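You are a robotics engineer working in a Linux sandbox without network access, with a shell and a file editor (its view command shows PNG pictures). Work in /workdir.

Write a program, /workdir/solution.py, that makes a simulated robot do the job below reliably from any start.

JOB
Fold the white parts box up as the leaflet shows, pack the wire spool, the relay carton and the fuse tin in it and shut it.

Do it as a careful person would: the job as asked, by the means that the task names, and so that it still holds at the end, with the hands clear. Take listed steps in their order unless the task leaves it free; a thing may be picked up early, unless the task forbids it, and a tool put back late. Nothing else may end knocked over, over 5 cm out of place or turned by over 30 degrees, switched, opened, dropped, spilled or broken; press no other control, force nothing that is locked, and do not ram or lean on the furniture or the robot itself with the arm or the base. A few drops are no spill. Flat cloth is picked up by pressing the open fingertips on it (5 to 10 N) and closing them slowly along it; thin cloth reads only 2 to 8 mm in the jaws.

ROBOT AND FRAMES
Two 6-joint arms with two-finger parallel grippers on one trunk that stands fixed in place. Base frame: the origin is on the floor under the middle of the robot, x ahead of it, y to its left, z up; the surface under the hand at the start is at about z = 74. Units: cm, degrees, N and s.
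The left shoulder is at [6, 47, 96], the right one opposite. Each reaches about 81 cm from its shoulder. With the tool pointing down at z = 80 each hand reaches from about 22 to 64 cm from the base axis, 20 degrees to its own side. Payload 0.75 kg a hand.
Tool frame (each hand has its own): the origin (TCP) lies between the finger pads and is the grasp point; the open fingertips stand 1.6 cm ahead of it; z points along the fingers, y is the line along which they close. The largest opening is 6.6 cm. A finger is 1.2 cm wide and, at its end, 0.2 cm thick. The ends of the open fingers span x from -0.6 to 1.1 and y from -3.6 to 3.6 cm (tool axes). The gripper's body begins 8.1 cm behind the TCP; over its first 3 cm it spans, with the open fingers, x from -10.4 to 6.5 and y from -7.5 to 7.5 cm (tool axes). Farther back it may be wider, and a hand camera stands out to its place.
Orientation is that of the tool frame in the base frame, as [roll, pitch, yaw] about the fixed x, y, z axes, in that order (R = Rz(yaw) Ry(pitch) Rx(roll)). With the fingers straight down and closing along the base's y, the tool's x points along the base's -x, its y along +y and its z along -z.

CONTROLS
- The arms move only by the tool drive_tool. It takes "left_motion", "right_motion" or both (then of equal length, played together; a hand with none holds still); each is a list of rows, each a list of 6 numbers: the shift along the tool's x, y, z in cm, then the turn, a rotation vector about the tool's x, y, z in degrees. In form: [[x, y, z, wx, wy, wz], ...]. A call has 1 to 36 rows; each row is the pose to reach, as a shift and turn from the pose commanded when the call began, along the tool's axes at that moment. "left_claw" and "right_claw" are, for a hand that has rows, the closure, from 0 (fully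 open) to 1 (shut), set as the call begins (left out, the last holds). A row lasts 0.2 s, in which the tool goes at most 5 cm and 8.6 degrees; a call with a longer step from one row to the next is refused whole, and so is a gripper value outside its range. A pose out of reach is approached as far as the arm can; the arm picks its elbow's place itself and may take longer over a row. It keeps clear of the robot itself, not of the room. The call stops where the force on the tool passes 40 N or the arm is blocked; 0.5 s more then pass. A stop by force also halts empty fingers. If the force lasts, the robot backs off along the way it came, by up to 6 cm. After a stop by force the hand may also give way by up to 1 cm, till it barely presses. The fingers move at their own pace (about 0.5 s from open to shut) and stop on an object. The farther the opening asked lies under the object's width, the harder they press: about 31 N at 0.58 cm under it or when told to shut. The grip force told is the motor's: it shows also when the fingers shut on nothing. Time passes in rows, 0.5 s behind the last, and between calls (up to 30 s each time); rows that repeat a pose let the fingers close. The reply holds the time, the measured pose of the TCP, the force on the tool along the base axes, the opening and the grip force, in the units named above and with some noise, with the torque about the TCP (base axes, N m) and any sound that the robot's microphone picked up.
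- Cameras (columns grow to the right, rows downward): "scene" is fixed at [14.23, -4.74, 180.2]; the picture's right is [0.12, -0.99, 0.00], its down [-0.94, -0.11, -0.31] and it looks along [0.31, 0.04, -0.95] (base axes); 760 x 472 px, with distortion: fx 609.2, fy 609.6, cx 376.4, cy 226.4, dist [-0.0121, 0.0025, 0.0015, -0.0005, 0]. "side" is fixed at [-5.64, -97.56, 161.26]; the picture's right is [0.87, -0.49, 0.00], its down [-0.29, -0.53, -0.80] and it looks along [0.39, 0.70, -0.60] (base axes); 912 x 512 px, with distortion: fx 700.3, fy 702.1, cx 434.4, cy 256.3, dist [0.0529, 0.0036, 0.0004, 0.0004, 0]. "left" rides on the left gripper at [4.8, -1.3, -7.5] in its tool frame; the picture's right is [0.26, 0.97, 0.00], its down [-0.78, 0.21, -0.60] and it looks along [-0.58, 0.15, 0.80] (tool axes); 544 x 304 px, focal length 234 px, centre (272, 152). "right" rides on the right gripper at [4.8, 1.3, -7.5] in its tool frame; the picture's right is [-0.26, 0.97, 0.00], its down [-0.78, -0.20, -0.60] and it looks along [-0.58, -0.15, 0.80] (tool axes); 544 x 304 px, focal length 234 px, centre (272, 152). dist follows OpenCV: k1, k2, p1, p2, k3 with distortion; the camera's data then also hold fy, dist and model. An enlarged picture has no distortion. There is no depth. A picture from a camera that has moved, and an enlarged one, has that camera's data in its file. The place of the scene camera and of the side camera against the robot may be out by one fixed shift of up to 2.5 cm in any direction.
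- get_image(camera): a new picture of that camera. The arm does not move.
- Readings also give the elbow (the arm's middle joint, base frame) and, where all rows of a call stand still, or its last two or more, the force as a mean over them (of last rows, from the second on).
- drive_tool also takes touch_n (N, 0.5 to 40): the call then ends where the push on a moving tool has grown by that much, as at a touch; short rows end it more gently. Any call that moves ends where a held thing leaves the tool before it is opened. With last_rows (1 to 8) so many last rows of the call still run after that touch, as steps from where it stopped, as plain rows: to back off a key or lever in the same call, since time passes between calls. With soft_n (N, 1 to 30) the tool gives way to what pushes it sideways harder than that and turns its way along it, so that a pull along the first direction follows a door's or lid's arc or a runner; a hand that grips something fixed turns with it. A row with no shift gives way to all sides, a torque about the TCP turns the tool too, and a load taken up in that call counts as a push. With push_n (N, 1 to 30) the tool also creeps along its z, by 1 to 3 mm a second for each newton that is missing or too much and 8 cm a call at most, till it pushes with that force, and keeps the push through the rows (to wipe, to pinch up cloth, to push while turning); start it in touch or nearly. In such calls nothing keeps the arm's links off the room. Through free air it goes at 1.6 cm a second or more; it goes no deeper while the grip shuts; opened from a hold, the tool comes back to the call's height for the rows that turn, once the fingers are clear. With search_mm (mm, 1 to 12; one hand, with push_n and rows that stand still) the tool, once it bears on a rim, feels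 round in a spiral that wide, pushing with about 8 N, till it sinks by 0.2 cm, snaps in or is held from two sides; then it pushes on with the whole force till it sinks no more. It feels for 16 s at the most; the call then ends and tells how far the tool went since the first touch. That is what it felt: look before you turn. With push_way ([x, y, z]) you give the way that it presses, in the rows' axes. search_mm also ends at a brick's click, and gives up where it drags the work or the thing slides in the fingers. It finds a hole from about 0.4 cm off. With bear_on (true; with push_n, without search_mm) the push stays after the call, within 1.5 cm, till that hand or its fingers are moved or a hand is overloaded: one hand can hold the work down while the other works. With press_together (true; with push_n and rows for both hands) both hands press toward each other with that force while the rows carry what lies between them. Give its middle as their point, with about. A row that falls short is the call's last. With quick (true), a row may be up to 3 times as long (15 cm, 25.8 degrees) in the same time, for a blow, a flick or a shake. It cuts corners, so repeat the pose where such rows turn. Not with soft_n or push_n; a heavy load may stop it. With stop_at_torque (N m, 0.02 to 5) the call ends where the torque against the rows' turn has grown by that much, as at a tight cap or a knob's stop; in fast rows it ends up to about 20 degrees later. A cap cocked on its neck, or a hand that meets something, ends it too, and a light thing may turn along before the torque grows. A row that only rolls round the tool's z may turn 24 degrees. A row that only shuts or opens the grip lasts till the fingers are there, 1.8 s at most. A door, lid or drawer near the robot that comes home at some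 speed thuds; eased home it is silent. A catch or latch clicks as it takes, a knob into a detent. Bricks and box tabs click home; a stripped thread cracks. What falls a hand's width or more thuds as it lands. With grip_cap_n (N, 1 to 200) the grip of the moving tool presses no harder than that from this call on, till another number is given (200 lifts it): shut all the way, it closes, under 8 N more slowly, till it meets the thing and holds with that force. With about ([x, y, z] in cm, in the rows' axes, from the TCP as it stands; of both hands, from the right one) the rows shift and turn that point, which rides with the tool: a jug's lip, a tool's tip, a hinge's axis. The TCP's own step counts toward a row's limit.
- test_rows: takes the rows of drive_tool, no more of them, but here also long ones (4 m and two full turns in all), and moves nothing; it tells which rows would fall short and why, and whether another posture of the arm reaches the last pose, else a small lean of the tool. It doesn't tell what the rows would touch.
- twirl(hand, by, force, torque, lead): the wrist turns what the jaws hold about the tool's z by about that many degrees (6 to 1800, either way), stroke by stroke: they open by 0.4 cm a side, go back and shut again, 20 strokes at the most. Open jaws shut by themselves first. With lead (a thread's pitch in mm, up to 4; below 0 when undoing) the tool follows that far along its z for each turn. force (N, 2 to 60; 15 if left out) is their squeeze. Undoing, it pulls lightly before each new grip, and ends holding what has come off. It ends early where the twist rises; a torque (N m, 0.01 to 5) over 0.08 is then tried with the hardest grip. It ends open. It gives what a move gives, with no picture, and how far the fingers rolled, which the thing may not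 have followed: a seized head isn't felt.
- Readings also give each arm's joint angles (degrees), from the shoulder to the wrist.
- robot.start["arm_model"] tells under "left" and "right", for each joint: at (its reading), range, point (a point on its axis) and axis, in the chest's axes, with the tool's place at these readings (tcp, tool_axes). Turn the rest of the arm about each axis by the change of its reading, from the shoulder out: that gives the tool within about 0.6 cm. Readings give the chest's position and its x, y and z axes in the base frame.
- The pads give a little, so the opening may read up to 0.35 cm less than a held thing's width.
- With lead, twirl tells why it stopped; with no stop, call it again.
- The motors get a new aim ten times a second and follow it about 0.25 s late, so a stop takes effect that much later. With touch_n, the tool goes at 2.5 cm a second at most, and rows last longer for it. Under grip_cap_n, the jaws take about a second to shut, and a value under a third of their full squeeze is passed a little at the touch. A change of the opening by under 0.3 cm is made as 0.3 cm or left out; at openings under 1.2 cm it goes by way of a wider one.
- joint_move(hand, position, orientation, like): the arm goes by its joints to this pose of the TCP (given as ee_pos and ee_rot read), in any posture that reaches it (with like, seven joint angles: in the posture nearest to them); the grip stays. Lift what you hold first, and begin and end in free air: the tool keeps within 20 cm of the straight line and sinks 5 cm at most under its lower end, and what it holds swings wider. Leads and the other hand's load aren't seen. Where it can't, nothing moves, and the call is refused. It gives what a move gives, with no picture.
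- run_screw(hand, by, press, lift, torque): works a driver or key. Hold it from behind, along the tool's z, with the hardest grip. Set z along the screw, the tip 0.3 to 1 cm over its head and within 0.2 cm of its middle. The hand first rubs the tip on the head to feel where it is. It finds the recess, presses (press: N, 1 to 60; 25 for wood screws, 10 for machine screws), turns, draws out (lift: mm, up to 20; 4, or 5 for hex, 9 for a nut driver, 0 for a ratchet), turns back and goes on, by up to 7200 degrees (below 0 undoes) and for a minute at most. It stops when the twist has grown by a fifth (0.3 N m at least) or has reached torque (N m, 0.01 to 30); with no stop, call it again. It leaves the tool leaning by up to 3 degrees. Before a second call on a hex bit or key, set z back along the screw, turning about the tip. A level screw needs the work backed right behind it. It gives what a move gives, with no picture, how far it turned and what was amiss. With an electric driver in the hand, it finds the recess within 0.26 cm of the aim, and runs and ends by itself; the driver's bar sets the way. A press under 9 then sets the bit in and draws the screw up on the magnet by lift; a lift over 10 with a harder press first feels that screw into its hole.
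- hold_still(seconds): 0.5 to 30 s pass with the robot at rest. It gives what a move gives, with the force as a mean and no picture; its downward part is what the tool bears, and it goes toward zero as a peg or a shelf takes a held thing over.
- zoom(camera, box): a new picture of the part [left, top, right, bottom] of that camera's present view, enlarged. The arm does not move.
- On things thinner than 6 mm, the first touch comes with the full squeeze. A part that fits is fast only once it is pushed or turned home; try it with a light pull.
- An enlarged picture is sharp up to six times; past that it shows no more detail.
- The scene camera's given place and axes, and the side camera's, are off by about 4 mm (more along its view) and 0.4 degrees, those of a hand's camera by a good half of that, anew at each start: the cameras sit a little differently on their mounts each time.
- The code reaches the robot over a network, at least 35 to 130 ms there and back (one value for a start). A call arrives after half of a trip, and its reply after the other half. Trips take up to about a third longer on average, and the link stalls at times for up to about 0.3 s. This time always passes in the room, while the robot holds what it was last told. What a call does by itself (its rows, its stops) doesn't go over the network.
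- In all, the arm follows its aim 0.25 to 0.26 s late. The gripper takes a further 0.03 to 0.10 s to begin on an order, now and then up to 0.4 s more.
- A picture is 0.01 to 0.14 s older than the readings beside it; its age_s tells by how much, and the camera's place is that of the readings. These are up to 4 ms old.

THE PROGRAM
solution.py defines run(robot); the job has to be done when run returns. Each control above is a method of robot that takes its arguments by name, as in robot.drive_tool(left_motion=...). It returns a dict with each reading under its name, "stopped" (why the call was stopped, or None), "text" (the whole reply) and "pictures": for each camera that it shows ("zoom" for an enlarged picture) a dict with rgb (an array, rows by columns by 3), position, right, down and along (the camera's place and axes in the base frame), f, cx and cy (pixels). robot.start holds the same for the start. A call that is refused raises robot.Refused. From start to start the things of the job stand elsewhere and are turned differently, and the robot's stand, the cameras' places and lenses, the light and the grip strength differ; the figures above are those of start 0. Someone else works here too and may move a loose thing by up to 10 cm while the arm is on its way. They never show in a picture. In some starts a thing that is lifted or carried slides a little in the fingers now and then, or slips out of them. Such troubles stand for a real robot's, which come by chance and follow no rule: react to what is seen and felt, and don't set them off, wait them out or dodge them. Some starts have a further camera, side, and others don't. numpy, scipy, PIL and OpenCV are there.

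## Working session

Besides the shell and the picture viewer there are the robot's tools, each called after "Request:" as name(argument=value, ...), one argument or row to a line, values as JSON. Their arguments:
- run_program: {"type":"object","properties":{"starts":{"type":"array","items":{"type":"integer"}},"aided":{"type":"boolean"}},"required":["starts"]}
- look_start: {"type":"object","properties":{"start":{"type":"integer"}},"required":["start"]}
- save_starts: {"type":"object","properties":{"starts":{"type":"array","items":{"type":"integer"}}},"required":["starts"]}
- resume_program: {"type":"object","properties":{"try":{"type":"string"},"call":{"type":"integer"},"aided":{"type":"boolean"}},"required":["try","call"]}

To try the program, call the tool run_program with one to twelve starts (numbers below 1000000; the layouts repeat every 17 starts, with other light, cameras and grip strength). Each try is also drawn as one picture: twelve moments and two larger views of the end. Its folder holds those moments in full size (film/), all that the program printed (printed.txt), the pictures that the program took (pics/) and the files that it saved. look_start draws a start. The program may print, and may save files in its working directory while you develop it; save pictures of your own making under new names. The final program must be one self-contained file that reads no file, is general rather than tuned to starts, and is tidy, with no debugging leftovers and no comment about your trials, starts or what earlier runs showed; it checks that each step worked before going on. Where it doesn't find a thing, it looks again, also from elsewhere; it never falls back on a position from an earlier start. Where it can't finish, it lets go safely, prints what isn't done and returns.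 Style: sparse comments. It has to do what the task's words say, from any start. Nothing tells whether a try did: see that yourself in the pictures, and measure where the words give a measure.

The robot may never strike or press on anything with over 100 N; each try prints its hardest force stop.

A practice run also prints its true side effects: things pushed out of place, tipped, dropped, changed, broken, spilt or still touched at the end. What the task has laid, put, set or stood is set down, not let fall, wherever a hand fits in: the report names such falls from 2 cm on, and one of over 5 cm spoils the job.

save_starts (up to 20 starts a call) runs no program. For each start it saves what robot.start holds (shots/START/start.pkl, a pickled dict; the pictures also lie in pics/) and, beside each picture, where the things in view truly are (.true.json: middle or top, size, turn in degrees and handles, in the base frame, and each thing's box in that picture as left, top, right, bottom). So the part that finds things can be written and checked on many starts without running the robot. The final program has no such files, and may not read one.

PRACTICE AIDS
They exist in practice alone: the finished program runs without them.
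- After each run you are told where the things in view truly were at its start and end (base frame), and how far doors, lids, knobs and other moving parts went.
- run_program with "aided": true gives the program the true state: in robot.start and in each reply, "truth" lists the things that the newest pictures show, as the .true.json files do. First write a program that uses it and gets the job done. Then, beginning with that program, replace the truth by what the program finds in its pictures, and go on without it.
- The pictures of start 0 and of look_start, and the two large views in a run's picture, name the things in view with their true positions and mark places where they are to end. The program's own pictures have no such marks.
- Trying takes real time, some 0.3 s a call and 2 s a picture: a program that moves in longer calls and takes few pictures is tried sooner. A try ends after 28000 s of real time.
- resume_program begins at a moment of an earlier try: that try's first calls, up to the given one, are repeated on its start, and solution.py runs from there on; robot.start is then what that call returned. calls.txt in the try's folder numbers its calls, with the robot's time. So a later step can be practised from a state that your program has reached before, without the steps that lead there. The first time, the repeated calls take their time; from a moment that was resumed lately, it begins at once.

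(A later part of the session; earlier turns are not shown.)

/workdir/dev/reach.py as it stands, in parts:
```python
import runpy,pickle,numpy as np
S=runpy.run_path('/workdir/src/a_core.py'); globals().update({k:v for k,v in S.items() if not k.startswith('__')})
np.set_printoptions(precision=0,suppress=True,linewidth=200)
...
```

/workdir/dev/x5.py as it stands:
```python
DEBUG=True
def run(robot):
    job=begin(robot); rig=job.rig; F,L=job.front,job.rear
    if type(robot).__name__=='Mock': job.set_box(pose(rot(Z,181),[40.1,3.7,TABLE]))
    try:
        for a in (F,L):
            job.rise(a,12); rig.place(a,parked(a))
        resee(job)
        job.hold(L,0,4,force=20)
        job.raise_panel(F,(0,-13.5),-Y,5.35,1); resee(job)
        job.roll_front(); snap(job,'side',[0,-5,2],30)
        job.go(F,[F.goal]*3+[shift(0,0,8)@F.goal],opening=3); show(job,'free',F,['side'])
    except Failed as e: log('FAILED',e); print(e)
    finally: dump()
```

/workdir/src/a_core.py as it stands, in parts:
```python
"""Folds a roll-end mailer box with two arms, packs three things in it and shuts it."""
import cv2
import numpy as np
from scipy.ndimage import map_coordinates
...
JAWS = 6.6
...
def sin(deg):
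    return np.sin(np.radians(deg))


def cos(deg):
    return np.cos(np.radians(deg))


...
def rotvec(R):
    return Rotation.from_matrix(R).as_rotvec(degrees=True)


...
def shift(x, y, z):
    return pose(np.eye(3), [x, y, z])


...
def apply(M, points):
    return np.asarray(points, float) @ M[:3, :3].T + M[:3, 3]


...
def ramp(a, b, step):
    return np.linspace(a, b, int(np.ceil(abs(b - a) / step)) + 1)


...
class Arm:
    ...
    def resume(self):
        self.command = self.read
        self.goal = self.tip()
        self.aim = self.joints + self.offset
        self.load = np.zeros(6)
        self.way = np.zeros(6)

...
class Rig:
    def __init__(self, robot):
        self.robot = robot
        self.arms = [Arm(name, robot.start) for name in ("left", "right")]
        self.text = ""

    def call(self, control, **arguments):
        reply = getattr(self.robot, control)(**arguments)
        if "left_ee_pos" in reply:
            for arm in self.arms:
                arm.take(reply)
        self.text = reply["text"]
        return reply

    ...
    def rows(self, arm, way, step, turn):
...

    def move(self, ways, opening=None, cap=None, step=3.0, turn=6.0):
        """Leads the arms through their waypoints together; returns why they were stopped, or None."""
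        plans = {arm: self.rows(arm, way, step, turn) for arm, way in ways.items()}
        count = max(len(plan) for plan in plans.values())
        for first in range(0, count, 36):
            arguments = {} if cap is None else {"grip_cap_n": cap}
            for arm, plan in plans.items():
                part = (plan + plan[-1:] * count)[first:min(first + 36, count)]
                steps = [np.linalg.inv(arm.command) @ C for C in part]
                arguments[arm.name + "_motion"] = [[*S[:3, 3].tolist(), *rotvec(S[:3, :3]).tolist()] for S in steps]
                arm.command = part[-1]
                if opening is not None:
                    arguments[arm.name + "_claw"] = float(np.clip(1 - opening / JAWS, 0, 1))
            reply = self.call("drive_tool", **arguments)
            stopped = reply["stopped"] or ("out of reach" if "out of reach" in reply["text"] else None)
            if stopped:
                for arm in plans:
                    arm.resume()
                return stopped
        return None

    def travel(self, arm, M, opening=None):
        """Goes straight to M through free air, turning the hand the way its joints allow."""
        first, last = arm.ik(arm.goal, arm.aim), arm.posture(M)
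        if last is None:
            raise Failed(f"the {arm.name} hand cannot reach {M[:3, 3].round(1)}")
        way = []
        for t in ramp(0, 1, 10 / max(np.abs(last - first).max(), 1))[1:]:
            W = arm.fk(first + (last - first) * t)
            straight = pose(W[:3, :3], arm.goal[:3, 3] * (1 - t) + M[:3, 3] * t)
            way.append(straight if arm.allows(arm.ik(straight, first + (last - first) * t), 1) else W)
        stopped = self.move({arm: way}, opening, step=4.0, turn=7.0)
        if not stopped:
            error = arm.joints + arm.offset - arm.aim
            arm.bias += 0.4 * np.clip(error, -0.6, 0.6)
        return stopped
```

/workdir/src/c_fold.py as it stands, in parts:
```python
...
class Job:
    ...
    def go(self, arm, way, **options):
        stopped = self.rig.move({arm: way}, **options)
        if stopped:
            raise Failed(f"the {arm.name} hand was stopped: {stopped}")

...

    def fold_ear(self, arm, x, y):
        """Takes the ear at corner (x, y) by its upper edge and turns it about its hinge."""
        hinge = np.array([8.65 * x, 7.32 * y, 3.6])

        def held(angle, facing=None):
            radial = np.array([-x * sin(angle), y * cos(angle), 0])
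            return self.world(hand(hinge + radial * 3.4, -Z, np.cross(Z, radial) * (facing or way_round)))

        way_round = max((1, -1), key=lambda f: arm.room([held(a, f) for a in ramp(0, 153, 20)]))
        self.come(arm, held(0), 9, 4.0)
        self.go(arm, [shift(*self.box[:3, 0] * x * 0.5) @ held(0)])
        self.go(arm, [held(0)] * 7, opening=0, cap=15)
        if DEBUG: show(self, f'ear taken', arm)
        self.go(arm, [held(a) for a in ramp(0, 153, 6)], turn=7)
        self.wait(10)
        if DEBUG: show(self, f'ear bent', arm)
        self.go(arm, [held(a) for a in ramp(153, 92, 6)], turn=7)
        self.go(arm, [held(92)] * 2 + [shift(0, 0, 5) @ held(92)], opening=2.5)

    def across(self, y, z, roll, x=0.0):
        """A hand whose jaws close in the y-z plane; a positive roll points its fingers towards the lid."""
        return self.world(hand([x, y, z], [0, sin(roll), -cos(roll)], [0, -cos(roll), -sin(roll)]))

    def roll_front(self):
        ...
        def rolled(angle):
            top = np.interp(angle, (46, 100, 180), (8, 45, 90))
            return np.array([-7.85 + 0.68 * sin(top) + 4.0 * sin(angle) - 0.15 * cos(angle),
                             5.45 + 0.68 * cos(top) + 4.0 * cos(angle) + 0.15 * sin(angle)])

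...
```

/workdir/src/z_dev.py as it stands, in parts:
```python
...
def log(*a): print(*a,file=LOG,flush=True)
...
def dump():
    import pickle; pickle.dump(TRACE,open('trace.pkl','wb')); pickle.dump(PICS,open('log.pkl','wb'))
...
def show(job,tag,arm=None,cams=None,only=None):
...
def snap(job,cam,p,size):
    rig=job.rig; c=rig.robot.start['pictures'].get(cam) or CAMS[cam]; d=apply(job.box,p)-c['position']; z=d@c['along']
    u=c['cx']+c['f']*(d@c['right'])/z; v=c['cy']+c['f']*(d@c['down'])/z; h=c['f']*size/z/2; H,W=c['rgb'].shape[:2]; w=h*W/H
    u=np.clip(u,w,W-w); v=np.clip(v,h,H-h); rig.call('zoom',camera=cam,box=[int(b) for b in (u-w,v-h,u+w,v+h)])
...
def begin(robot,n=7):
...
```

View /workdir/v/m.png

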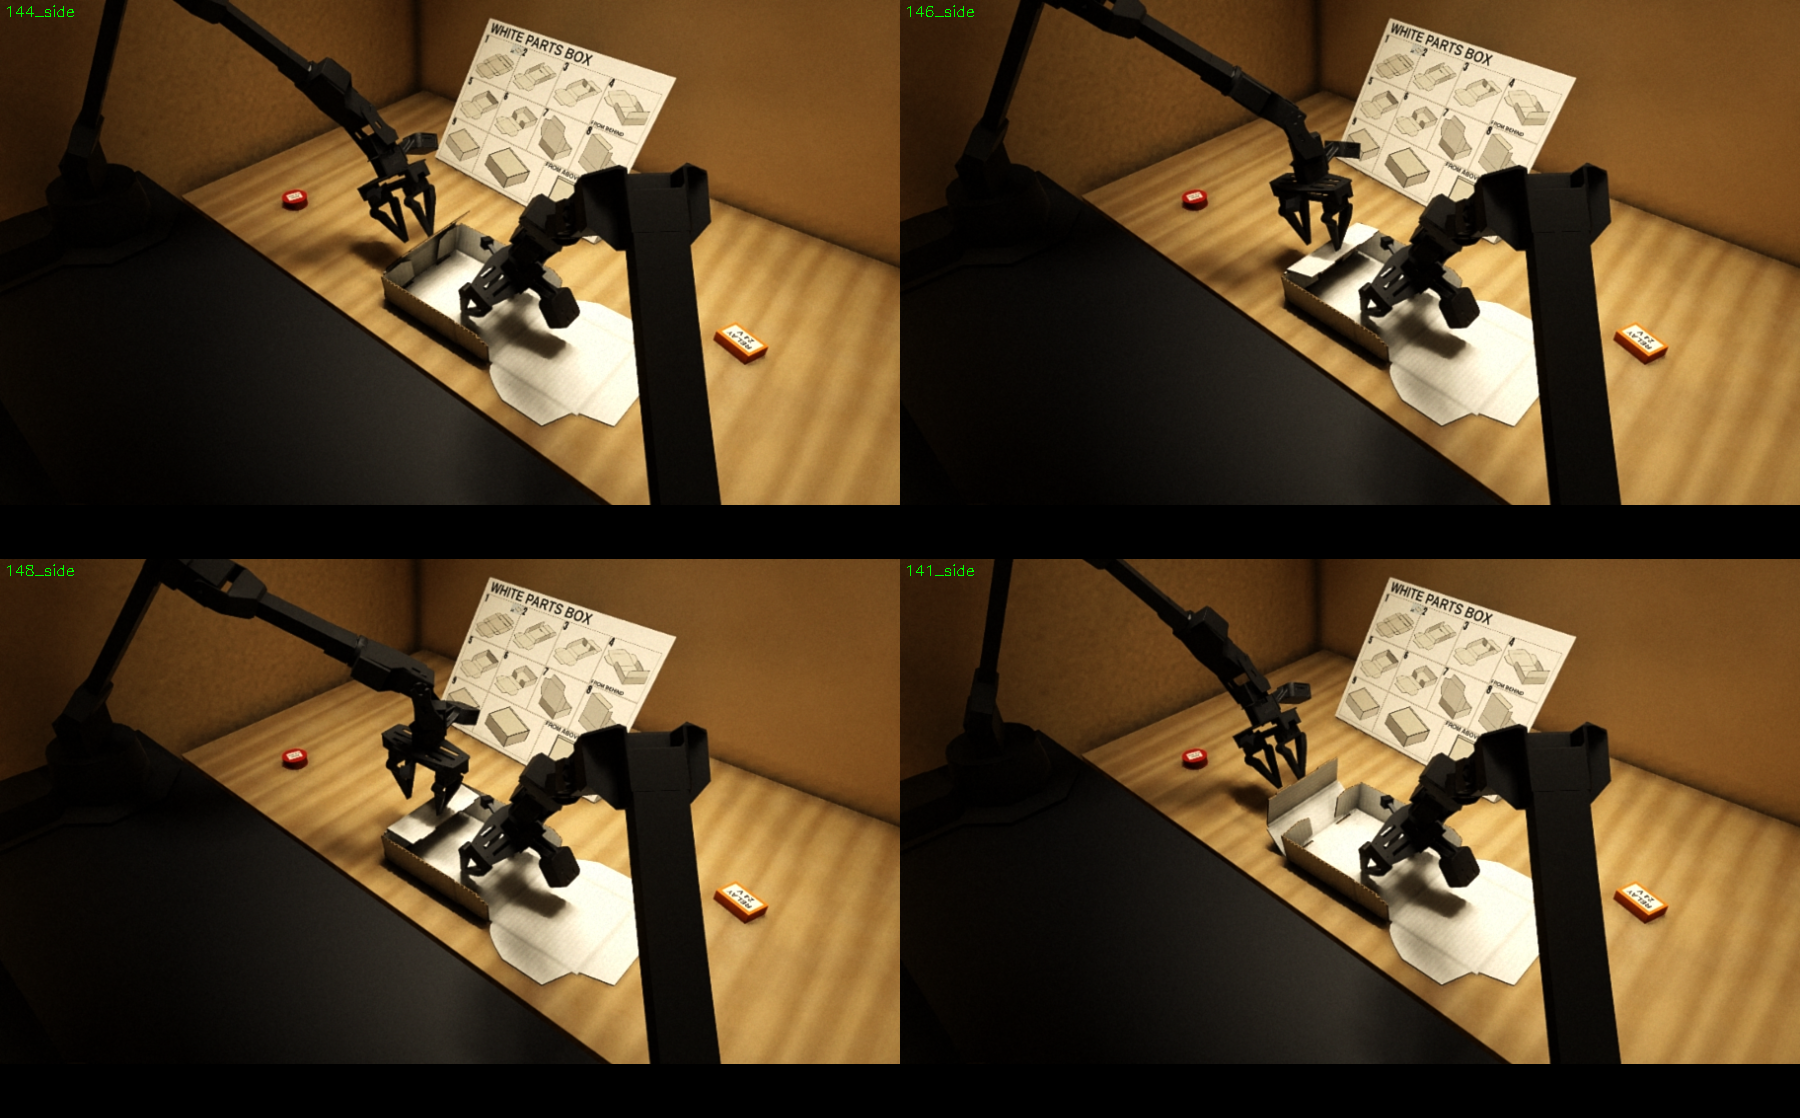

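```bash
cd /workdir; cat dev/x3.py; cat runs/035*/out.txt | cut -c1-200; cat dev/mock.py | head -60
```

```text
DEBUG=True
def run(robot):
    job=begin(robot); rig=job.rig; F,L=job.front,job.rear
    try:
        for a in rig.arms: rig.place(a,parked(a))
        job.drag(pose(rot(Z,180),[34,5,TABLE])); resee(job)
        job.hold(L,1.5,6.5)
        job.raise_panel(F,(-8.65,-5),-X,5.35,1,138,4); show(job,'far')
        job.let_go(L,3)
        job.drag(pose(rot(Z,180),[40.5,4,TABLE])); resee(job)
        job.hold(L,-1.5,6.5)
        job.raise_panel(F,(8.65,-5),X,5.35,-1,138,4); show(job,'near')
        job.hold(L,0,10); resee(job)
        job.fold_ear(F,1,-1); show(job,'ear')
        job.fold_ear(F,-1,-1); show(job,'ear'); snap(job,'scene',[0,-5,2],35)
    except Failed as e: log('FAILED',e); print(e)
    finally: dump()
15 rolled lean 4: 34.9,4.6,179.0 Ls=2 | [-9.6 -5.2  1.4] err [ 0.78 -0.22 -0.31] r [ 0. -2.  2.] F [-5.  1. 14.] op 4.88
21 rolled lean 4: 34.5,4.8,-179.0 Ls=41 | [-10.1  -5.4   1.9] err [-0.04 -0.37 -0.2 ] r [ 2. -2.  2.] F [-9.  5. 11.] op 5.11
25 let go: 34.5,4.8,-179.0 Ls=18 | [-11.6  -4.4   0.6] err [0.14 0.02 0.01] r [ 0.  0. -0.] F [ 3. -2.  0.] op 6.59
28 swept: 34.3,4.9,-178.0 Ls=133 | [-2.4 -5.1  3.3] err [-0.14 -0.08  0.17] r [1. 0. 0.] F [-3.  2. -0.] op 6.59
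30 far: 34.3,4.9,-178.0 Ls=79
45 rolled lean 4: 40.2,3.8,-179.0 Ls=78 Rs=30 | [10.6 -5.2  1.5] err [ 0.21 -0.17 -0.21] r [-1.  2. -2.] F [13. -6. 26.] op 5.5
51 rolled lean 4: 40.2,3.8,-179.0 Ls=78 Rs=52 | [10.2 -5.2  1.9] err [ 0.1  -0.18 -0.24] r [-1.  2. -2.] F [11. -6. 27.] op 5.26
55 let go: 40.2,3.8,-179.0 Ls=78 Rs=26 | [11.3 -4.9  0.7] err [0.12 0.05 0.06] r [ 0. -0. -0.] F [-1.  3. -3.] op 6.55
58 swept: 40.2,3.8,-179.0 Ls=78 Rs=135 | [ 2.3 -4.7  3.2] err [0.04 0.3  0.1 ] r [ 0.  0. -0.] F [ 4. -1.  3.] op 6.59
60 near: 40.2,3.7,-179.0 Ls=78 Rs=80
68 ear taken: 40.2,3.7,-179.0 Ls=78 Rs=89 | [  8.6 -10.6   3.7] err [-0.05  0.08  0.08] r [-0.  0. -0.] F [ 1. -1. -1.] op 0.23
71 ear bent: 40.2,3.7,-179.0 Ls=78 Rfe=153 Rs=89 | [ 7.1 -4.1  3.7] err [-0.05  0.15  0.1 ] r [ 0.  0. -0.] F [-0. -1.  2.] op 0.23
74 ear: 40.2,3.7,-179.0 Ls=78 Rfe=91 Rs=80
79 ear taken: 40.2,3.7,-179.0 Ls=90 Rfe?=91 Rs=80 | [ -8.7 -10.8   3.5] err [-0.1  -0.1  -0.11] r [0. 0. 0.] F [-3.  2. -1.] op 0.2
82 ear bent: 40.1,3.7,-179.0 Lfe=152 Ls=90 Rfe=91 Rs=80 | [-7.  -4.1  3.5] err [ 0.07  0.2  -0.06] r [-0.  0. -0.] F [ 3. -2. -0.] op 0.2
85 ear: 40.1,3.7,-179.0 Lfe=90 Ls=79 Rfe=91 Rs=80
"""kinematic stand-in for the robot: checks rows, limits, wrist flips"""
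import sys,pickle,numpy as np,runpy
S=runpy.run_path('/workdir/solution.py'); globals().update({k:v for k,v in S.items() if not k.startswith('__')})
class Mock:
    class Refused(Exception): pass
    mock=True
    def __init__(s,n):
        s.start=pickle.load(open(f'/workdir/shots/{n}/start.pkl','rb')); s.a={h:Arm(h,s.start) for h in ('left','right')}
        s.q={h:a.joints.copy() for h,a in s.a.items()}; s.c={h:a.read for h,a in s.a.items()}; s.op={h:6.6 for h in s.a}; s.n=0; s.t=0; s.hist=[]
        import json,glob
        s.start['truth']=[t for f in glob.glob(f'/workdir/shots/{n}/pics/*.true.json') for t in json.load(open(f))['things']]
    def reply(s):
        s.n+=1; r=dict(text='',stopped=None,time_s=round(s.t,1),pictures={})
        for h,a in s.a.items():
            q=s.q[h]+a.sag(s.q[h])[0]; M=a.fk(q)@UNTIP
            r.update({h+'_ee_pos':M[:3,3],h+'_ee_rot':Rotation.from_matrix(M[:3,:3]).as_euler('xyz',degrees=True),h+'_joint angles':np.insert(q,2,0),h+'_ft_force':[0,0,0],h+'_moment':[0,0,0],h+'_opening':s.op[h],h+'_gripper_force':0})
        return r
    def joint_move(s,hand,position,orientation,like):
        s.c[hand]=pose(Rotation.from_euler('xyz',orientation,degrees=True).as_matrix(),position); s.q[hand]=s.a[hand].ik(s.c[hand]@TIP,np.delete(like,2)); return s.reply()
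    def drive_tool(s,**k):
        n=max(len(k.get(h+'_motion',[])) for h in s.a); C=dict(s.c); s.t+=0.2*n+0.8
        for i in range(n):
            for h,a in s.a.items():
                if h+'_motion' not in k: continue
                r=k[h+'_motion'][i]; M=C[h]@pose(Rotation.from_rotvec(r[3:],degrees=True).as_matrix(),r[:3]); q=a.ik(M@TIP,s.q[h])
                if q is None: print('MOCK reach',s.n,h,M[:3,3]); continue
                if np.abs(q-s.q[h]).max()>22 or abs(q[4])<12 or q[2]<14.5: print('MOCK fast/singular',s.n,h,q.round(0))
                s.q[h]=q; s.c[h]=M
                if h+'_claw' in k: s.op[h]=6.6*(1-k[h+'_claw'])
            s.hist.append((s.n,{h:s.q[h].copy() for h in s.a}))
        return s.reply()
    def get_image(s,**k): return s.reply()
    zoom=hold_still=get_image
def body(a,q):
    M,p,_=a.chain(q+a.sag(q)[0]); P=[]
    for z,r in ((-3,1.3),(-5.5,2.8),(-13,3),(-17,3),(-21.5,4)): P.append([*apply(M,[0,0,z]),r])
    for y in (-6,-3,0,3,6): P.append([*apply(M,[-0.5,y,-10.2]),2.0])
    P.append([*apply(M,[5.3,-1.3*a.side,-9.6]),1.5])
    for x in (-5,-8.8): P.append([*apply(M,[x,0,-13.1]),2.6])
    for t in (0.25,0.5,0.75,1): P.append([*(p[3]+(p[2]-p[3])*t),3.5])
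    return np.array(P)
if __name__=='__main__':
    m=Mock(int(sys.argv[1]))
    try: run(m)
    finally:
        w={}
        for n,q in m.hist:
            A,B=[body(m.a[h],q[h]) for h in m.a]; AB=np.vstack([A,B])
            g=(np.linalg.norm(A[:,None,:3]-B[None,:,:3],axis=2)-A[:,None,3]-B[None,:,3]).min()
            for k,v in (('hands',g-1.5),('table',(AB[:,2]-AB[:,3]-74).min()),('platform',(np.hypot(np.maximum(AB[:,0]-16,0),np.maximum(AB[:,2]-83.3,0))-AB[:,3]).min()-1.5),('leaflet',(60-AB[:,0]-AB[:,3]+0.3*(AB[:,2]-74))[np.abs(AB[:,1])<28].min(initial=9))):
                if v<(-2 if k=='table' else 0): w.setdefault(k,{}); w[k][n]=min(w[k].get(n,0),round(float(v),1))
        print('calls',m.n,'time',round(m.t),w)
```

```bash
cd /workdir; python3 - <<'E'
import re
s=open('src/c_fold.py').read()
s=s.replace("def fold_ear(self, arm, x, y):","def fold_ear(self, arm, x, y, goal=148):").replace("ramp(0, 153, 20)","ramp(0, goal, 20)").replace("ramp(0, 153, 6)","ramp(0, goal, 6)").replace("ramp(153, 92, 6)","ramp(goal, 90, 6)").replace("held(92)","held(90)")
open('src/c_fold.py','w').write(s)
E
sed -i 's/138,4/150,4/' dev/x3.py; dev/mk x3.py 7
```

```text
calls 86 time 180 {'table': {60: -2.1}}
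```

Request:
resume_program(
  try="025_start7",
  call=9,
  aided=true,
)

```text
start 7: the program ran to its end; ended at 250 s after 88 calls; force stops 0; side effects: parcel back is still touched; picture: runs/038_start7/film.png
truly, at the start (base frame, cm): white parts box middle [46.0, -1.4, 74.1], turned 172.0 degrees; wire spool middle [38.2, 43.4, 74.9], turned 162.0 degrees; white parts box inside top [45.9, -1.6, 74.3], turned 172.0 degrees; relay carton middle [58.8, -34.5, 74.9], turned 71.0 degrees; fuse tin middle [65.6, -20.0, 74.8], turned 46.0 degrees; white parts box right front ear middle [36.2, 10.3, 74.1], turned to -0.0 degrees (shut 90.0, open 0.0); white parts box right lid wing middle [32.9, -20.2, 74.1], turned to 0.0 degrees (shut 90.0, open 0.0); white parts box lid middle [43.1, -21.4, 74.1], turned to 0.0 degrees (shut 90.0, open 0.0); white parts box right side middle [34.8, 0.2, 74.1], turned to -0.0 degrees (shut 90.0, open 0.0); white parts box lid flap middle [41.8, -30.6, 74.1], turned to 0.0 degrees (shut 90.0, open 0.0); white parts box wall top middle [47.9, 11.7, 74.1], turned to -0.0 degrees (shut 90.0, open 0.0); white parts box front wall middle [47.4, 8.8, 74.1], turned to -0.0 degrees (shut 90.0, open 0.0); white parts box right back ear middle [33.3, -10.0, 74.1], turned to 0.0 degrees (shut 90.0, open 0.0); white parts box inner wall middle [48.3, 14.7, 74.1], turned to -0.0 degrees (shut 90.0, open 0.0); white parts box back wall middle [44.5, -11.7, 74.1], turned to -0.0 degrees (shut 90.0, open 0.0); white parts box left lid wing middle [53.2, -23.1, 74.1], turned to 0.0 degrees (shut 90.0, open 0.0)
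truly, at the end (base frame, cm): white parts box middle [39.9, 3.8, 74.1], turned -178.0 degrees; wire spool middle [38.2, 43.4, 74.9], turned 162.0 degrees; white parts box inside top [39.9, 3.6, 74.3], turned -178.0 degrees; relay carton middle [58.8, -34.5, 74.9], turned 71.0 degrees; fuse tin middle [65.6, -20.0, 74.8], turned 46.0 degrees; white parts box back wall middle [40.3, -6.5, 74.1], turned to 0.0 degrees (shut 90.0, open 0.0); white parts box left front ear middle [45.6, 11.5, 77.1], turned to 87.4 degrees (shut 90.0, open 0.0); white parts box left back ear middle [49.3, -6.1, 76.8], turned to -1.0 degrees (shut 90.0, open 0.0); white parts box lid middle [40.7, -16.3, 74.2], turned to 0.0 degrees (shut 90.0, open 0.0); white parts box right back ear middle [31.0, -6.8, 76.8], turned to -8.7 degrees (shut 90.0, open 0.0); white parts box left side middle [48.8, 4.2, 76.8], turned to 83.2 degrees (shut 90.0, open 0.0); white parts box front wall middle [39.4, 14.1, 74.2], turned to -0.0 degrees (shut 90.0, open 0.0); white parts box wall top middle [39.3, 17.1, 74.2], turned to 0.2 degrees (shut 90.0, open 0.0); white parts box right front ear middle [33.6, 10.9, 77.0], turned to 88.1 degrees (shut 90.0, open 0.0); white parts box left lid wing middle [50.9, -16.2, 74.2], turned to 0.2 degrees (shut 90.0, open 0.0); white parts box right lid wing middle [30.5, -17.1, 74.2], turned to 0.2 degrees (shut 90.0, open 0.0)
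truly, parts that move: white parts box right front ear turns from 90 (shut) to 0 (open) degrees: -0 at the start, -21.4 to 148 on the way, 88.1 at the end; white parts box right lid wing turns from 90 (shut) to 0 (open) degrees: 0 at the start, 0 to 0.2 on the way, 0.2 at the end; white parts box lid turns from 90 (shut) to 0 (open) degrees: 0 at the start, -0.2 to 0.2 on the way, 0 at the end; white parts box right side turns from 90 (shut) to 0 (open) degrees: -0 at the start, -0 to 143.9 on the way, 85.6 at the end; white parts box lid flap turns from 90 (shut) to 0 (open) degrees: 0 at the start, 0 to 0.2 on the way, 0.2 at the end; white parts box wall top turns from 90 (shut) to 0 (open) degrees: -0 at the start, -0 to 0.3 on the way, 0.2 at the end; white parts box front wall turns from 90 (shut) to 0 (open) degrees: -0 at the start, -0 to 0.2 on the way, -0 at the end; white parts box right back ear turns from 90 (shut) to 0 (open) degrees: 0 at the start, -21.4 to 1.1 on the way, -8.7 at the end
```

```bash
cd /workdir; cat $(ls -d runs/* | tail -1)/out.txt | cut -c1-200; tail -3 $(ls -d runs/* | tail -1)/calls.txt
```

```text
17 rolled lean 4: 33.6,5.2,180.0 Ls=4 | [-9.7 -5.3  1.4] err [ 0.69 -0.28 -0.26] r [ 0. -2.  2.] F [-3. -1. 13.] op 4.99
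23 rolled lean 4: 33.3,5.4,-178.0 Ls=44 | [-10.3  -5.3   1.9] err [-0.16 -0.33 -0.19] r [ 1. -1.  2.] F [-9.  4. 10.] op 5.11
27 let go: 33.1,5.4,-178.0 Ls=17 Rbe=1 | [-11.9  -4.3   0.6] err [-0.11  0.07 -0.02] r [-0.  0.  0.] F [ 3. -3.  2.] op 6.59
30 swept: 33.0,5.5,-177.0 Lbe=-11 Lfe=-11 Ls=140 Rbe=1 | [-2.3 -5.   2.8] err [-0.56  0.03  0.32] r [1. 0. 1.] F [-3.  0.  8.] op 6.59
32 far: 33.0,5.5,-177.0 Lbe=-1 Lfe=-1 Ls=83 Rbe=1
47 rolled lean 4: 39.9,4.0,-178.0 Lbe=-1 Lfe?=-1 Ls=82 Rbe=1 Rs=30 | [10.5 -5.3  1.5] err [ 0.12 -0.27 -0.18] r [-1.  2. -2.] F [12. -6. 26.] op 5.58
53 rolled lean 4: 39.9,3.9,-178.0 Lbe=-1 Lfe?=-1 Ls=82 Rbe=1 Rs=54 | [10.1 -5.2  1.9] err [ 0.   -0.24 -0.24] r [-1.  2. -2.] F [11. -6. 26.] op 5.23
57 let go: 40.0,3.9,-178.0 Lbe=-1 Lfe?=-1 Ls=82 Rbe=1 Rs=27 | [11.2 -5.1  0.7] err [-0.02 -0.02  0.04] r [-0. -0. -0.] F [-2.  4. -3.] op 6.59
60 swept: 40.0,3.9,-178.0 Lbe=-1 Lfe=-1 Ls=82 Rbe=-21 Rfe=-21 Rs=144 | [ 1.8 -4.7  2.8] err [0.12 0.33 0.31] r [-0.  0. -0.] F [ 5. -4.  7.] op 6.59
62 near: 40.0,3.9,-178.0 Lbe=-1 Lfe?=-1 Ls=82 Rbe=-9 Rfe=-9 Rs=85
70 ear taken: 39.9,3.8,-178.0 Lbe=-1 Lfe?=-1 Ls=82 Rbe=-9 Rfe=1 Rs=89 | [  8.6 -10.6   3.6] err [-0.06  0.12 -0.03] r [-0. -0. -0.] F [ 1. -2.  0.] op 0.2
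73 ear bent: 39.9,3.8,-178.0 Lbe=-1 Lfe?=-1 Ls=82 Rbe=-9 Rfe=148 Rs=90 | [ 6.8 -4.4  3.6] err [-0.06  0.08  0.  ] r [-0.  0.  0.] F [ 2. -3.  3.] op 0.2
76 ear: 39.9,3.8,-178.0 Lbe=-1 Lfe?=-1 Ls=82 Rbe=-9 Rfe=88 Rs=86
81 ear taken: 39.9,3.8,-178.0 Lbe=-1 Lfe=4 Ls=83 Rbe=-9 Rfe?=88 Rs?=86 | [ -8.7 -10.8   3.6] err [-0.04 -0.04 -0.04] r [-0.  0.  0.] F [-4.  4. -2.] op 1.29
84 ear bent: 39.9,3.8,-178.0 Lbe=-1 Lfe=147 Ls=90 Rbe=-9 Rfe=88 Rs?=86 | [-6.9 -4.4  3.6] err [-0.01  0.06  0.01] r [ 0.  0. -0.] F [ 2. -2.  1.] op 0.2
87 ear: 39.9,3.8,-178.0 Lbe=-1 Lfe=87 Ls=83 Rbe=-9 Rfe=88 Rs?=86
95 249.9 s drive_tool
96 250.0 s get_image
97 250.1 s zoom
```

```bash
cd /workdir; python3 - <<'E'
s=open('src/c_fold.py').read()
s=s.replace("np.interp(angle, (46, 100, 180), (8, 45, 90))","np.interp(angle, (46, 76, 130, 180), (8, 15, 25, 90))")
open('src/c_fold.py','w').write(s)
s=open('src/a_core.py').read()
s=s.replace("def move(self, ways, opening=None, cap=None, step=3.0, turn=6.0):","def move(self, ways, opening=None, cap=None, step=3.0, turn=6.0, **more):")
s=s.replace("""arguments = {} if cap is None else {"grip_cap_n": cap}""","""arguments = dict(more) if cap is None else dict(more, grip_cap_n=cap)""")
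open('src/a_core.py','w').write(s)
E
dev/mk x5.py 7
```

```text
calls 40 time 66 {'table': {3: -2.4, 4: -2.4, 5: -2.4, 6: -2.4, 7: -2.4, 9: -2.4, 10: -2.4, 11: -2.4, 12: -2.4, 13: -2.4, 15: -2.4, 16: -2.4, 18: -2.4, 19: -2.4, 20: -2.4, 21: -2.4, 23: -2.4, 25: -2.4, 27: -2.4, 29: -2.4, 30: -2.4, 31: -2.4, 32: -2.4, 33: -2.4, 34: -2.4, 35: -2.4, 38: -2.4}}
```

Request:
resume_program(
  try="038_start7",
  call=97,
  aided=true,
)

```text
start 7: the program ran to its end; ended at 322 s after 36 calls; force stops 0; side effects: parcel is still touched; parcel front is still touched; parcel inner is still touched; picture: runs/039_start7/film.png
truly, at the start (base frame, cm): white parts box middle [46.0, -1.4, 74.1], turned 172.0 degrees; wire spool middle [38.2, 43.4, 74.9], turned 162.0 degrees; white parts box inside top [45.9, -1.6, 74.3], turned 172.0 degrees; relay carton middle [58.8, -34.5, 74.9], turned 71.0 degrees; fuse tin middle [65.6, -20.0, 74.8], turned 46.0 degrees; white parts box right front ear middle [36.2, 10.3, 74.1], turned to -0.0 degrees (shut 90.0, open 0.0); white parts box right lid wing middle [32.9, -20.2, 74.1], turned to 0.0 degrees (shut 90.0, open 0.0); white parts box lid middle [43.1, -21.4, 74.1], turned to 0.0 degrees (shut 90.0, open 0.0); white parts box right side middle [34.8, 0.2, 74.1], turned to -0.0 degrees (shut 90.0, open 0.0); white parts box lid flap middle [41.8, -30.6, 74.1], turned to 0.0 degrees (shut 90.0, open 0.0); white parts box wall top middle [47.9, 11.7, 74.1], turned to -0.0 degrees (shut 90.0, open 0.0); white parts box front wall middle [47.4, 8.8, 74.1], turned to -0.0 degrees (shut 90.0, open 0.0); white parts box right back ear middle [33.3, -10.0, 74.1], turned to 0.0 degrees (shut 90.0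, open 0.0); white parts box inner wall middle [48.3, 14.7, 74.1], turned to -0.0 degrees (shut 90.0, open 0.0); white parts box back wall middle [44.5, -11.7, 74.1], turned to -0.0 degrees (shut 90.0, open 0.0); white parts box left lid wing middle [53.2, -23.1, 74.1], turned to 0.0 degrees (shut 90.0, open 0.0)
truly, at the end (base frame, cm): white parts box middle [39.7, 3.3, 74.1], turned -178.0 degrees; wire spool middle [38.2, 43.4, 74.9], turned 162.0 degrees; white parts box inside top [39.7, 3.2, 74.3], turned -178.0 degrees; relay carton middle [58.8, -34.5, 74.9], turned 71.0 degrees; fuse tin middle [65.6, -20.0, 74.8], turned 46.0 degrees; white parts box inner wall middle [39.5, 8.9, 78.4], turned to 119.4 degrees (shut 90.0, open 0.0); white parts box wall top middle [39.5, 10.9, 79.8], turned to 12.9 degrees (shut 90.0, open 0.0); white parts box front wall middle [39.5, 11.0, 76.8], turned to 89.9 degrees (shut 90.0, open 0.0); white parts box back wall middle [40.1, -7.0, 74.2], turned to 0.1 degrees (shut 90.0, open 0.0); white parts box right front ear middle [33.5, 10.5, 77.0], turned to 89.6 degrees (shut 90.0, open 0.0); white parts box left front ear middle [45.5, 10.9, 77.1], turned to 89.7 degrees (shut 90.0, open 0.0); white parts box right side middle [30.9, 3.0, 76.8], turned to 85.5 degrees (shut 90.0, open 0.0); white parts box left side middle [48.7, 3.7, 76.8], turned to 84.2 degrees (shut 90.0, open 0.0); white parts box left back ear middle [49.1, -6.6, 76.8], turned to -1.0 degrees (shut 90.0, open 0.0); white parts box right back ear middle [30.8, -7.2, 76.8], turned to -8.6 degrees (shut 90.0, open 0.0); white parts box lid middle [40.5, -16.8, 74.2], turned to -0.1 degrees (shut 90.0, open 0.0)
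truly, parts that move: white parts box right front ear turns from 90 (shut) to 0 (open) degrees: -0 at the start, -21.4 to 148 on the way, 89.6 at the end; white parts box right lid wing turns from 90 (shut) to 0 (open) degrees: 0 at the start, 0 to 0.2 on the way, 0.2 at the end; white parts box lid turns from 90 (shut) to 0 (open) degrees: 0 at the start, -0.2 to 0.2 on the way, -0.1 at the end; white parts box right side turns from 90 (shut) to 0 (open) degrees: -0 at the start, -0 to 143.9 on the way, 85.5 at the end; white parts box lid flap turns from 90 (shut) to 0 (open) degrees: 0 at the start, 0 to 0.2 on the way, 0.2 at the end; white parts box wall top turns from 90 (shut) to 0 (open) degrees: -0 at the start, -0 to 14.2 on the way, 12.9 at the end; white parts box front wall turns from 90 (shut) to 0 (open) degrees: -0 at the start, -0.3 to 90.5 on the way, 89.9 at the end; white parts box right back ear turns from 90 (shut) to 0 (open) degrees: 0 at the start, -21.4 to 1.1 on the way, -8.6 at the end
the left hand was stopped: stopped in row 3 (left hand): the held thing left the tool; the commanded pose is now the measured one
```

```bash
cd /workdir; cat $(ls -d runs/* | tail -1)/out.txt | cut -c1-220; tail -3 $(ls -d runs/* | tail -1)/calls.txt
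```

```text
12 rolled lean 0: 39.7,3.5,-178.0 iw=18 Lbe=-1 Lfe=87 Ls=83 Rbe=-9 Rfe=88 Rs=86 wt=14 | [  0.1 -15.4   1.5] err [ 0.09 -0.13 -0.17] r [ 1. -1.  1.] F [  6. -16.  27.] op 5.54
18 rolled lean 0: 39.7,3.4,-178.0 iw=36 Lbe=-1 Lfe=87 Ls=83 Rbe=-9 Rfe=88 Rs=86 wt=11 | [ -0.  -15.1   1.9] err [-0.02 -0.12 -0.16] r [ 1. -1.  1.] F [  5. -11.  26.] op 5.42
22 let go: 39.7,3.4,-178.0 iw=17 Lbe=-1 Lfe=87 Ls=83 Rbe=-9 Rfe=88 Rs=86 wt=1 | [ -0.1 -15.9   0.7] err [-0.07  0.11  0.05] r [-0.  0. -0.] F [-1.  2. -3.] op 6.59
27 opened: 39.7,3.4,-178.0 fw=38 iw=46 Lbe=-1 Lfe=87 Ls=83 Rbe=-9 Rfe=88 Rs=86 wt=13 | [ -0.4 -14.7   6. ] err [-0.36 -0.71 -0.28] r [-0.  0.  0.] F [ 1. -4.  1.] op 6.55
29 front up: 39.7,3.3,-178.0 fw=90 iw=36 Lbe=-1 Lfe=90 Ls=83 Rbe=-9 Rfe=90 Rs=86 wt=8 | [-0.2 -7.8  6.9] err [-0.17  0.1   0.26] r [1. 0. 0.] F [ 2. -4.  3.] op 6.59
31 front over: 39.7,3.3,-178.0 fw=90 iw=64 Lbe=-1 Lfe=91 Ls=83 Rbe=-9 Rfe=90 Rs=86 wt=14 | [-0.2 -7.1  5.8] err [-0.19 -0.24 -0.14] r [-0.  0. -0.] F [ 2. -2.  4.] op 6.59
33 front over: 39.7,3.3,-178.0 fw=90 iw=97 Lbe=-1 Lfe=91 Ls=83 Rbe=-9 Rfe=90 Rs=86 wt=13 | [-0.1 -7.1  4.8] err [-0.13 -0.06 -0.06] r [0. 0. 0.] F [ 1. -3.  4.] op 6.59
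34 front 118: 39.7,3.3,-178.0 fw=90 iw=109 Lbe=-1 Lfe=91 Ls=83 Rbe=-9 Rfe=90 Rs=86 wt=10 | [-0.1 -6.   4.3] err [-0.09 -0.08 -0.01] r [-0. -0. -0.] F [ 2. -3.  3.] op 3.9
35 front 128: 39.7,3.3,-178.0 fw=90 iw=116 Lbe=-1 Lfe=90 Ls=83 Rbe=-9 Rfe=90 Rs=86 wt=10 | [-0.1 -6.   3.8] err [-0.09  0.11  0.09] r [-0.  0. -0.] F [-1.  1.  5.] op 3.63
  !! 36 ['stopped in row 3 (left hand): the held thing left the tool; the commanded pose is now the measured one']
FAILED the left hand was stopped: stopped in row 3 (left hand): the held thing left the tool; the commanded pose is now the measured one
131 318.5 s drive_tool
132 319.7 s drive_tool
133 321.4 s drive_tool
```

```bash
cd /workdir; python3 - <<'E'
s=open('src/a_core.py').read()
a=s.index("    def move(self"); b=s.index("    def travel(self")
s=s[:a]+'''    def move(self, ways, opening=None, cap=None, step=3.0, turn=6.0, **more):
        """Leads the arms through their waypoints together; returns why they were stopped, or None."""
        plans = {arm: self.rows(arm, way, step, turn) for arm, way in ways.items()}
        count, first = max(len(plan) for plan in plans.values()), 0
        while first < count:
            arguments = dict(more) if cap is None else dict(more, grip_cap_n=cap)
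            for arm, plan in plans.items():
                part = (plan + plan[-1:] * count)[first:min(first + 36, count)]
                steps = [np.linalg.inv(arm.command) @ C for C in part]
                arguments[arm.name + "_motion"] = [[*S[:3, 3].tolist(), *rotvec(S[:3, :3]).tolist()] for S in steps]
                arm.command = part[-1]
                if opening is not None:
                    arguments[arm.name + "_claw"] = float(np.clip(1 - opening / JAWS, 0, 1))
            reply = self.call("drive_tool", **arguments)
            stopped = reply["stopped"] or ("out of reach" if "out of reach" in reply["text"] else None)
            row = re.search(r"row (\\d+)", stopped or "")
            if row and "left the tool" in stopped and not self.carrying:
                first += min(int(row[1]), len(part))
                for arm in plans:
                    arm.command = arm.read
            elif stopped:
                for arm in plans:
                    arm.resume()
                return stopped
            else:
                first += 36
        return None

'''+s[b:]
s=s.replace('''        self.text = ""
''','''        self.text = ""
        self.carrying = False
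''').replace("import cv2\n","import re\n\nimport cv2\n",1)
open('src/a_core.py','w').write(s)
E
cat > dev/x6.py <<'E'
DEBUG=True
def run(robot):
    job=begin(robot); rig=job.rig; F,L=job.front,job.rear; arm=F; self=job
    def rolled(angle):
        top = np.interp(angle, (46, 76, 130, 180), (8, 15, 25, 90))
        return np.array([-7.85 + 0.68 * sin(top) + 4.0 * sin(angle) - 0.15 * cos(angle),
                         5.45 + 0.68 * cos(top) + 4.0 * cos(angle) + 0.15 * sin(angle)])
    def inner(point, roll, gap, push=(0, 0)):
        M = self.across(*(point - np.array([cos(roll), sin(roll)]) * gap / 2), roll)
        force = self.box[:3, :3] @ [0, *push]
        return M, np.r_[force, np.cross(apply(self.box, [0, *point]) - M[:3, 3], force)]
    try:
        snap(job,'side',[0,-6,3],22)
        for a in (138, 147, 155, 162):
            gap = rolled(a)[0] + 7.9
            self.go(arm, [inner(rolled(a), 0, gap, (0, -5 * sin(a)))] * 4, opening=gap)
            show(self, f'front {a}', arm, ['side']); snap(job,'side',[0,-6,3],22)
        self.go(arm, [self.across(-7.3, 1.6, 0)] * 4, opening=0)
        show(self, 'clamped', arm, ['side']); snap(job,'side',[0,-6,3],22)
        job.go(F,[F.goal]*3+[shift(0,0,8)@F.goal],opening=3); show(job,'free',F,['side']); snap(job,'side',[0,-6,3],22)
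    except Failed as e: log('FAILED',e); print(e)
    finally: dump()
E
dev/mk x6.py
```

```text
(no output)
```

Request:
resume_program(
  try="039_start7",
  call=133,
  aided=true,
)

```text
start 7: the program ran to its end; ended at 334 s after 22 calls; force stops 0; side effects: none; picture: runs/040_start7/film.png
truly, at the start (base frame, cm): white parts box middle [46.0, -1.4, 74.1], turned 172.0 degrees; wire spool middle [38.2, 43.4, 74.9], turned 162.0 degrees; white parts box inside top [45.9, -1.6, 74.3], turned 172.0 degrees; relay carton middle [58.8, -34.5, 74.9], turned 71.0 degrees; fuse tin middle [65.6, -20.0, 74.8], turned 46.0 degrees; white parts box right front ear middle [36.2, 10.3, 74.1], turned to -0.0 degrees (shut 90.0, open 0.0); white parts box right lid wing middle [32.9, -20.2, 74.1], turned to 0.0 degrees (shut 90.0, open 0.0); white parts box lid middle [43.1, -21.4, 74.1], turned to 0.0 degrees (shut 90.0, open 0.0); white parts box right side middle [34.8, 0.2, 74.1], turned to -0.0 degrees (shut 90.0, open 0.0); white parts box lid flap middle [41.8, -30.6, 74.1], turned to 0.0 degrees (shut 90.0, open 0.0); white parts box wall top middle [47.9, 11.7, 74.1], turned to -0.0 degrees (shut 90.0, open 0.0); white parts box front wall middle [47.4, 8.8, 74.1], turned to -0.0 degrees (shut 90.0, open 0.0); white parts box right back ear middle [33.3, -10.0, 74.1], turned to 0.0 degrees (shut 90.0, open 0.0); white parts box inner wall middle [48.3, 14.7, 74.1], turned to -0.0 degrees (shut 90.0, open 0.0); white parts box back wall middle [44.5, -11.7, 74.1], turned to -0.0 degrees (shut 90.0, open 0.0); white parts box left lid wing middle [53.2, -23.1, 74.1], turned to 0.0 degrees (shut 90.0, open 0.0)
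truly, at the end (base frame, cm): white parts box middle [39.9, 3.5, 74.2], turned -178.0 degrees; wire spool middle [38.2, 43.4, 74.9], turned 162.0 degrees; white parts box inside top [39.9, 3.3, 74.3], turned -178.0 degrees; relay carton middle [58.8, -34.5, 74.9], turned 71.0 degrees; fuse tin middle [65.6, -20.0, 74.8], turned 46.0 degrees; white parts box back wall middle [40.2, -6.9, 74.2], turned to -0.1 degrees (shut 90.0, open 0.0); white parts box inner wall middle [39.6, 12.6, 80.6], turned to 75.3 degrees (shut 90.0, open 0.0); white parts box wall top middle [39.5, 14.5, 78.6], turned to 14.6 degrees (shut 90.0, open 0.0); white parts box right side middle [31.0, 3.2, 76.8], turned to 85.6 degrees (shut 90.0, open 0.0); white parts box left side middle [48.8, 3.7, 76.8], turned to 83.2 degrees (shut 90.0, open 0.0); white parts box left back ear middle [49.2, -6.5, 76.8], turned to -1.0 degrees (shut 90.0, open 0.0); white parts box right back ear middle [30.9, -7.0, 76.8], turned to -8.6 degrees (shut 90.0, open 0.0); white parts box front wall middle [39.6, 12.8, 76.2], turned to 51.9 degrees (shut 90.0, open 0.0); white parts box right front ear middle [33.7, 10.7, 77.0], turned to 88.2 degrees (shut 90.0, open 0.0); white parts box left front ear middle [45.7, 11.1, 77.1], turned to 87.4 degrees (shut 90.0, open 0.0); white parts box lid middle [40.5, -16.7, 74.1], turned to 0.1 degrees (shut 90.0, open 0.0)
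truly, parts that move: white parts box right front ear turns from 90 (shut) to 0 (open) degrees: -0 at the start, -0 to 90.5 on the way, 88.2 at the end; white parts box right lid wing turns from 90 (shut) to 0 (open) degrees: 0 at the start, 0 to 0.2 on the way, 0.2 at the end; white parts box lid turns from 90 (shut) to 0 (open) degrees: 0 at the start, -0.1 to 0.1 on the way, 0.1 at the end; white parts box right side turns from 90 (shut) to 0 (open) degrees: -0 at the start, -0 to 86.7 on the way, 85.6 at the end; white parts box lid flap turns from 90 (shut) to 0 (open) degrees: 0 at the start, 0 to 0.2 on the way, 0.2 at the end; white parts box wall top turns from 90 (shut) to 0 (open) degrees: -0 at the start, -0 to 34.8 on the way, 14.6 at the end; white parts box front wall turns from 90 (shut) to 0 (open) degrees: -0 at the start, -0.3 to 90.5 on the way, 51.9 at the end; white parts box right back ear turns from 90 (shut) to 0 (open) degrees: 0 at the start, -8.7 to 0 on the way, -8.6 at the end
```

```bash
cd /workdir; cat $(ls -d runs/* | tail -1)/out.txt | cut -c1-220; tail -3 $(ls -d runs/* | tail -1)/calls.txt; python3 dev/mont.py 40 3 640 1.0 zoom
```

```text
5 front 138: 39.7,3.3,-178.0 fw=90 iw=121 Lbe=-1 Lfe=90 Ls=84 Rbe=-9 Rfe=90 Rs=86 wt=11 | [-0.1 -6.2  3.5] err [-0.06  0.09  0.39] r [ 0.  0. -0.] F [ 0. -1.  2.] op 3.2
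  !! 7 ['stopped in row 3 (left hand): the held thing left the tool; the commanded pose is now the measured one']
9 front 147: 39.8,3.3,-178.0 fw=90 iw=126 Lbe=-1 Lfe=90 Ls=85 Rbe=-9 Rfe=90 Rs=86 wt=12 | [-0.2 -6.3  3.5] err [-0.18  0.15  0.88] r [0. 0. 0.] F [ 2. -3.  6.] op 2.69
12 front 155: 39.9,3.2,-179.0 fw=90 iw=127 Lbe=-1 Lfe=90 Ls=86 Rbe=-9 Rfe=90 Rs=86 wt=13 | [-0.4 -6.3  3.5] err [-0.36  0.4   1.2 ] r [ 1.  1. -0.] F [ 1. -1.  8.] op 2.54
15 front 162: 39.9,3.1,-179.0 fw=90 iw=127 Lbe=-1 Lfe=90 Ls=86 Rbe=-9 Rfe=90 Rs=86 wt=19 | [-0.5 -6.3  3.4] err [-0.45  0.55  1.45] r [ 1.  1. -0.] F [ 1. -2. 10.] op 2.18
18 clamped: 39.9,3.0,-179.0 fw=90 iw=126 Lbe=-1 Lfe=90 Ls=87 Rbe=-9 Rfe=90 Rs=87 wt=34 | [-0.5 -6.6  3.4] err [-0.48  0.73  1.79] r [ 2.  1. -0.] F [-2.  1.  3.] op 1.52
21 free: 39.9,3.5,-178.0 fw=52 iw=75 Lbe=-1 Lfe=87 Ls=83 Rbe=-9 Rfe=88 Rs=86 wt=15 | [-0.4 -6.9 10.9] err [-0.36  0.4   1.27] r [ 1.  1. -0.] F [ 0.  1. -1.] op 3.04
153 333.9 s drive_tool
154 334.1 s get_image
155 334.2 s zoom
```

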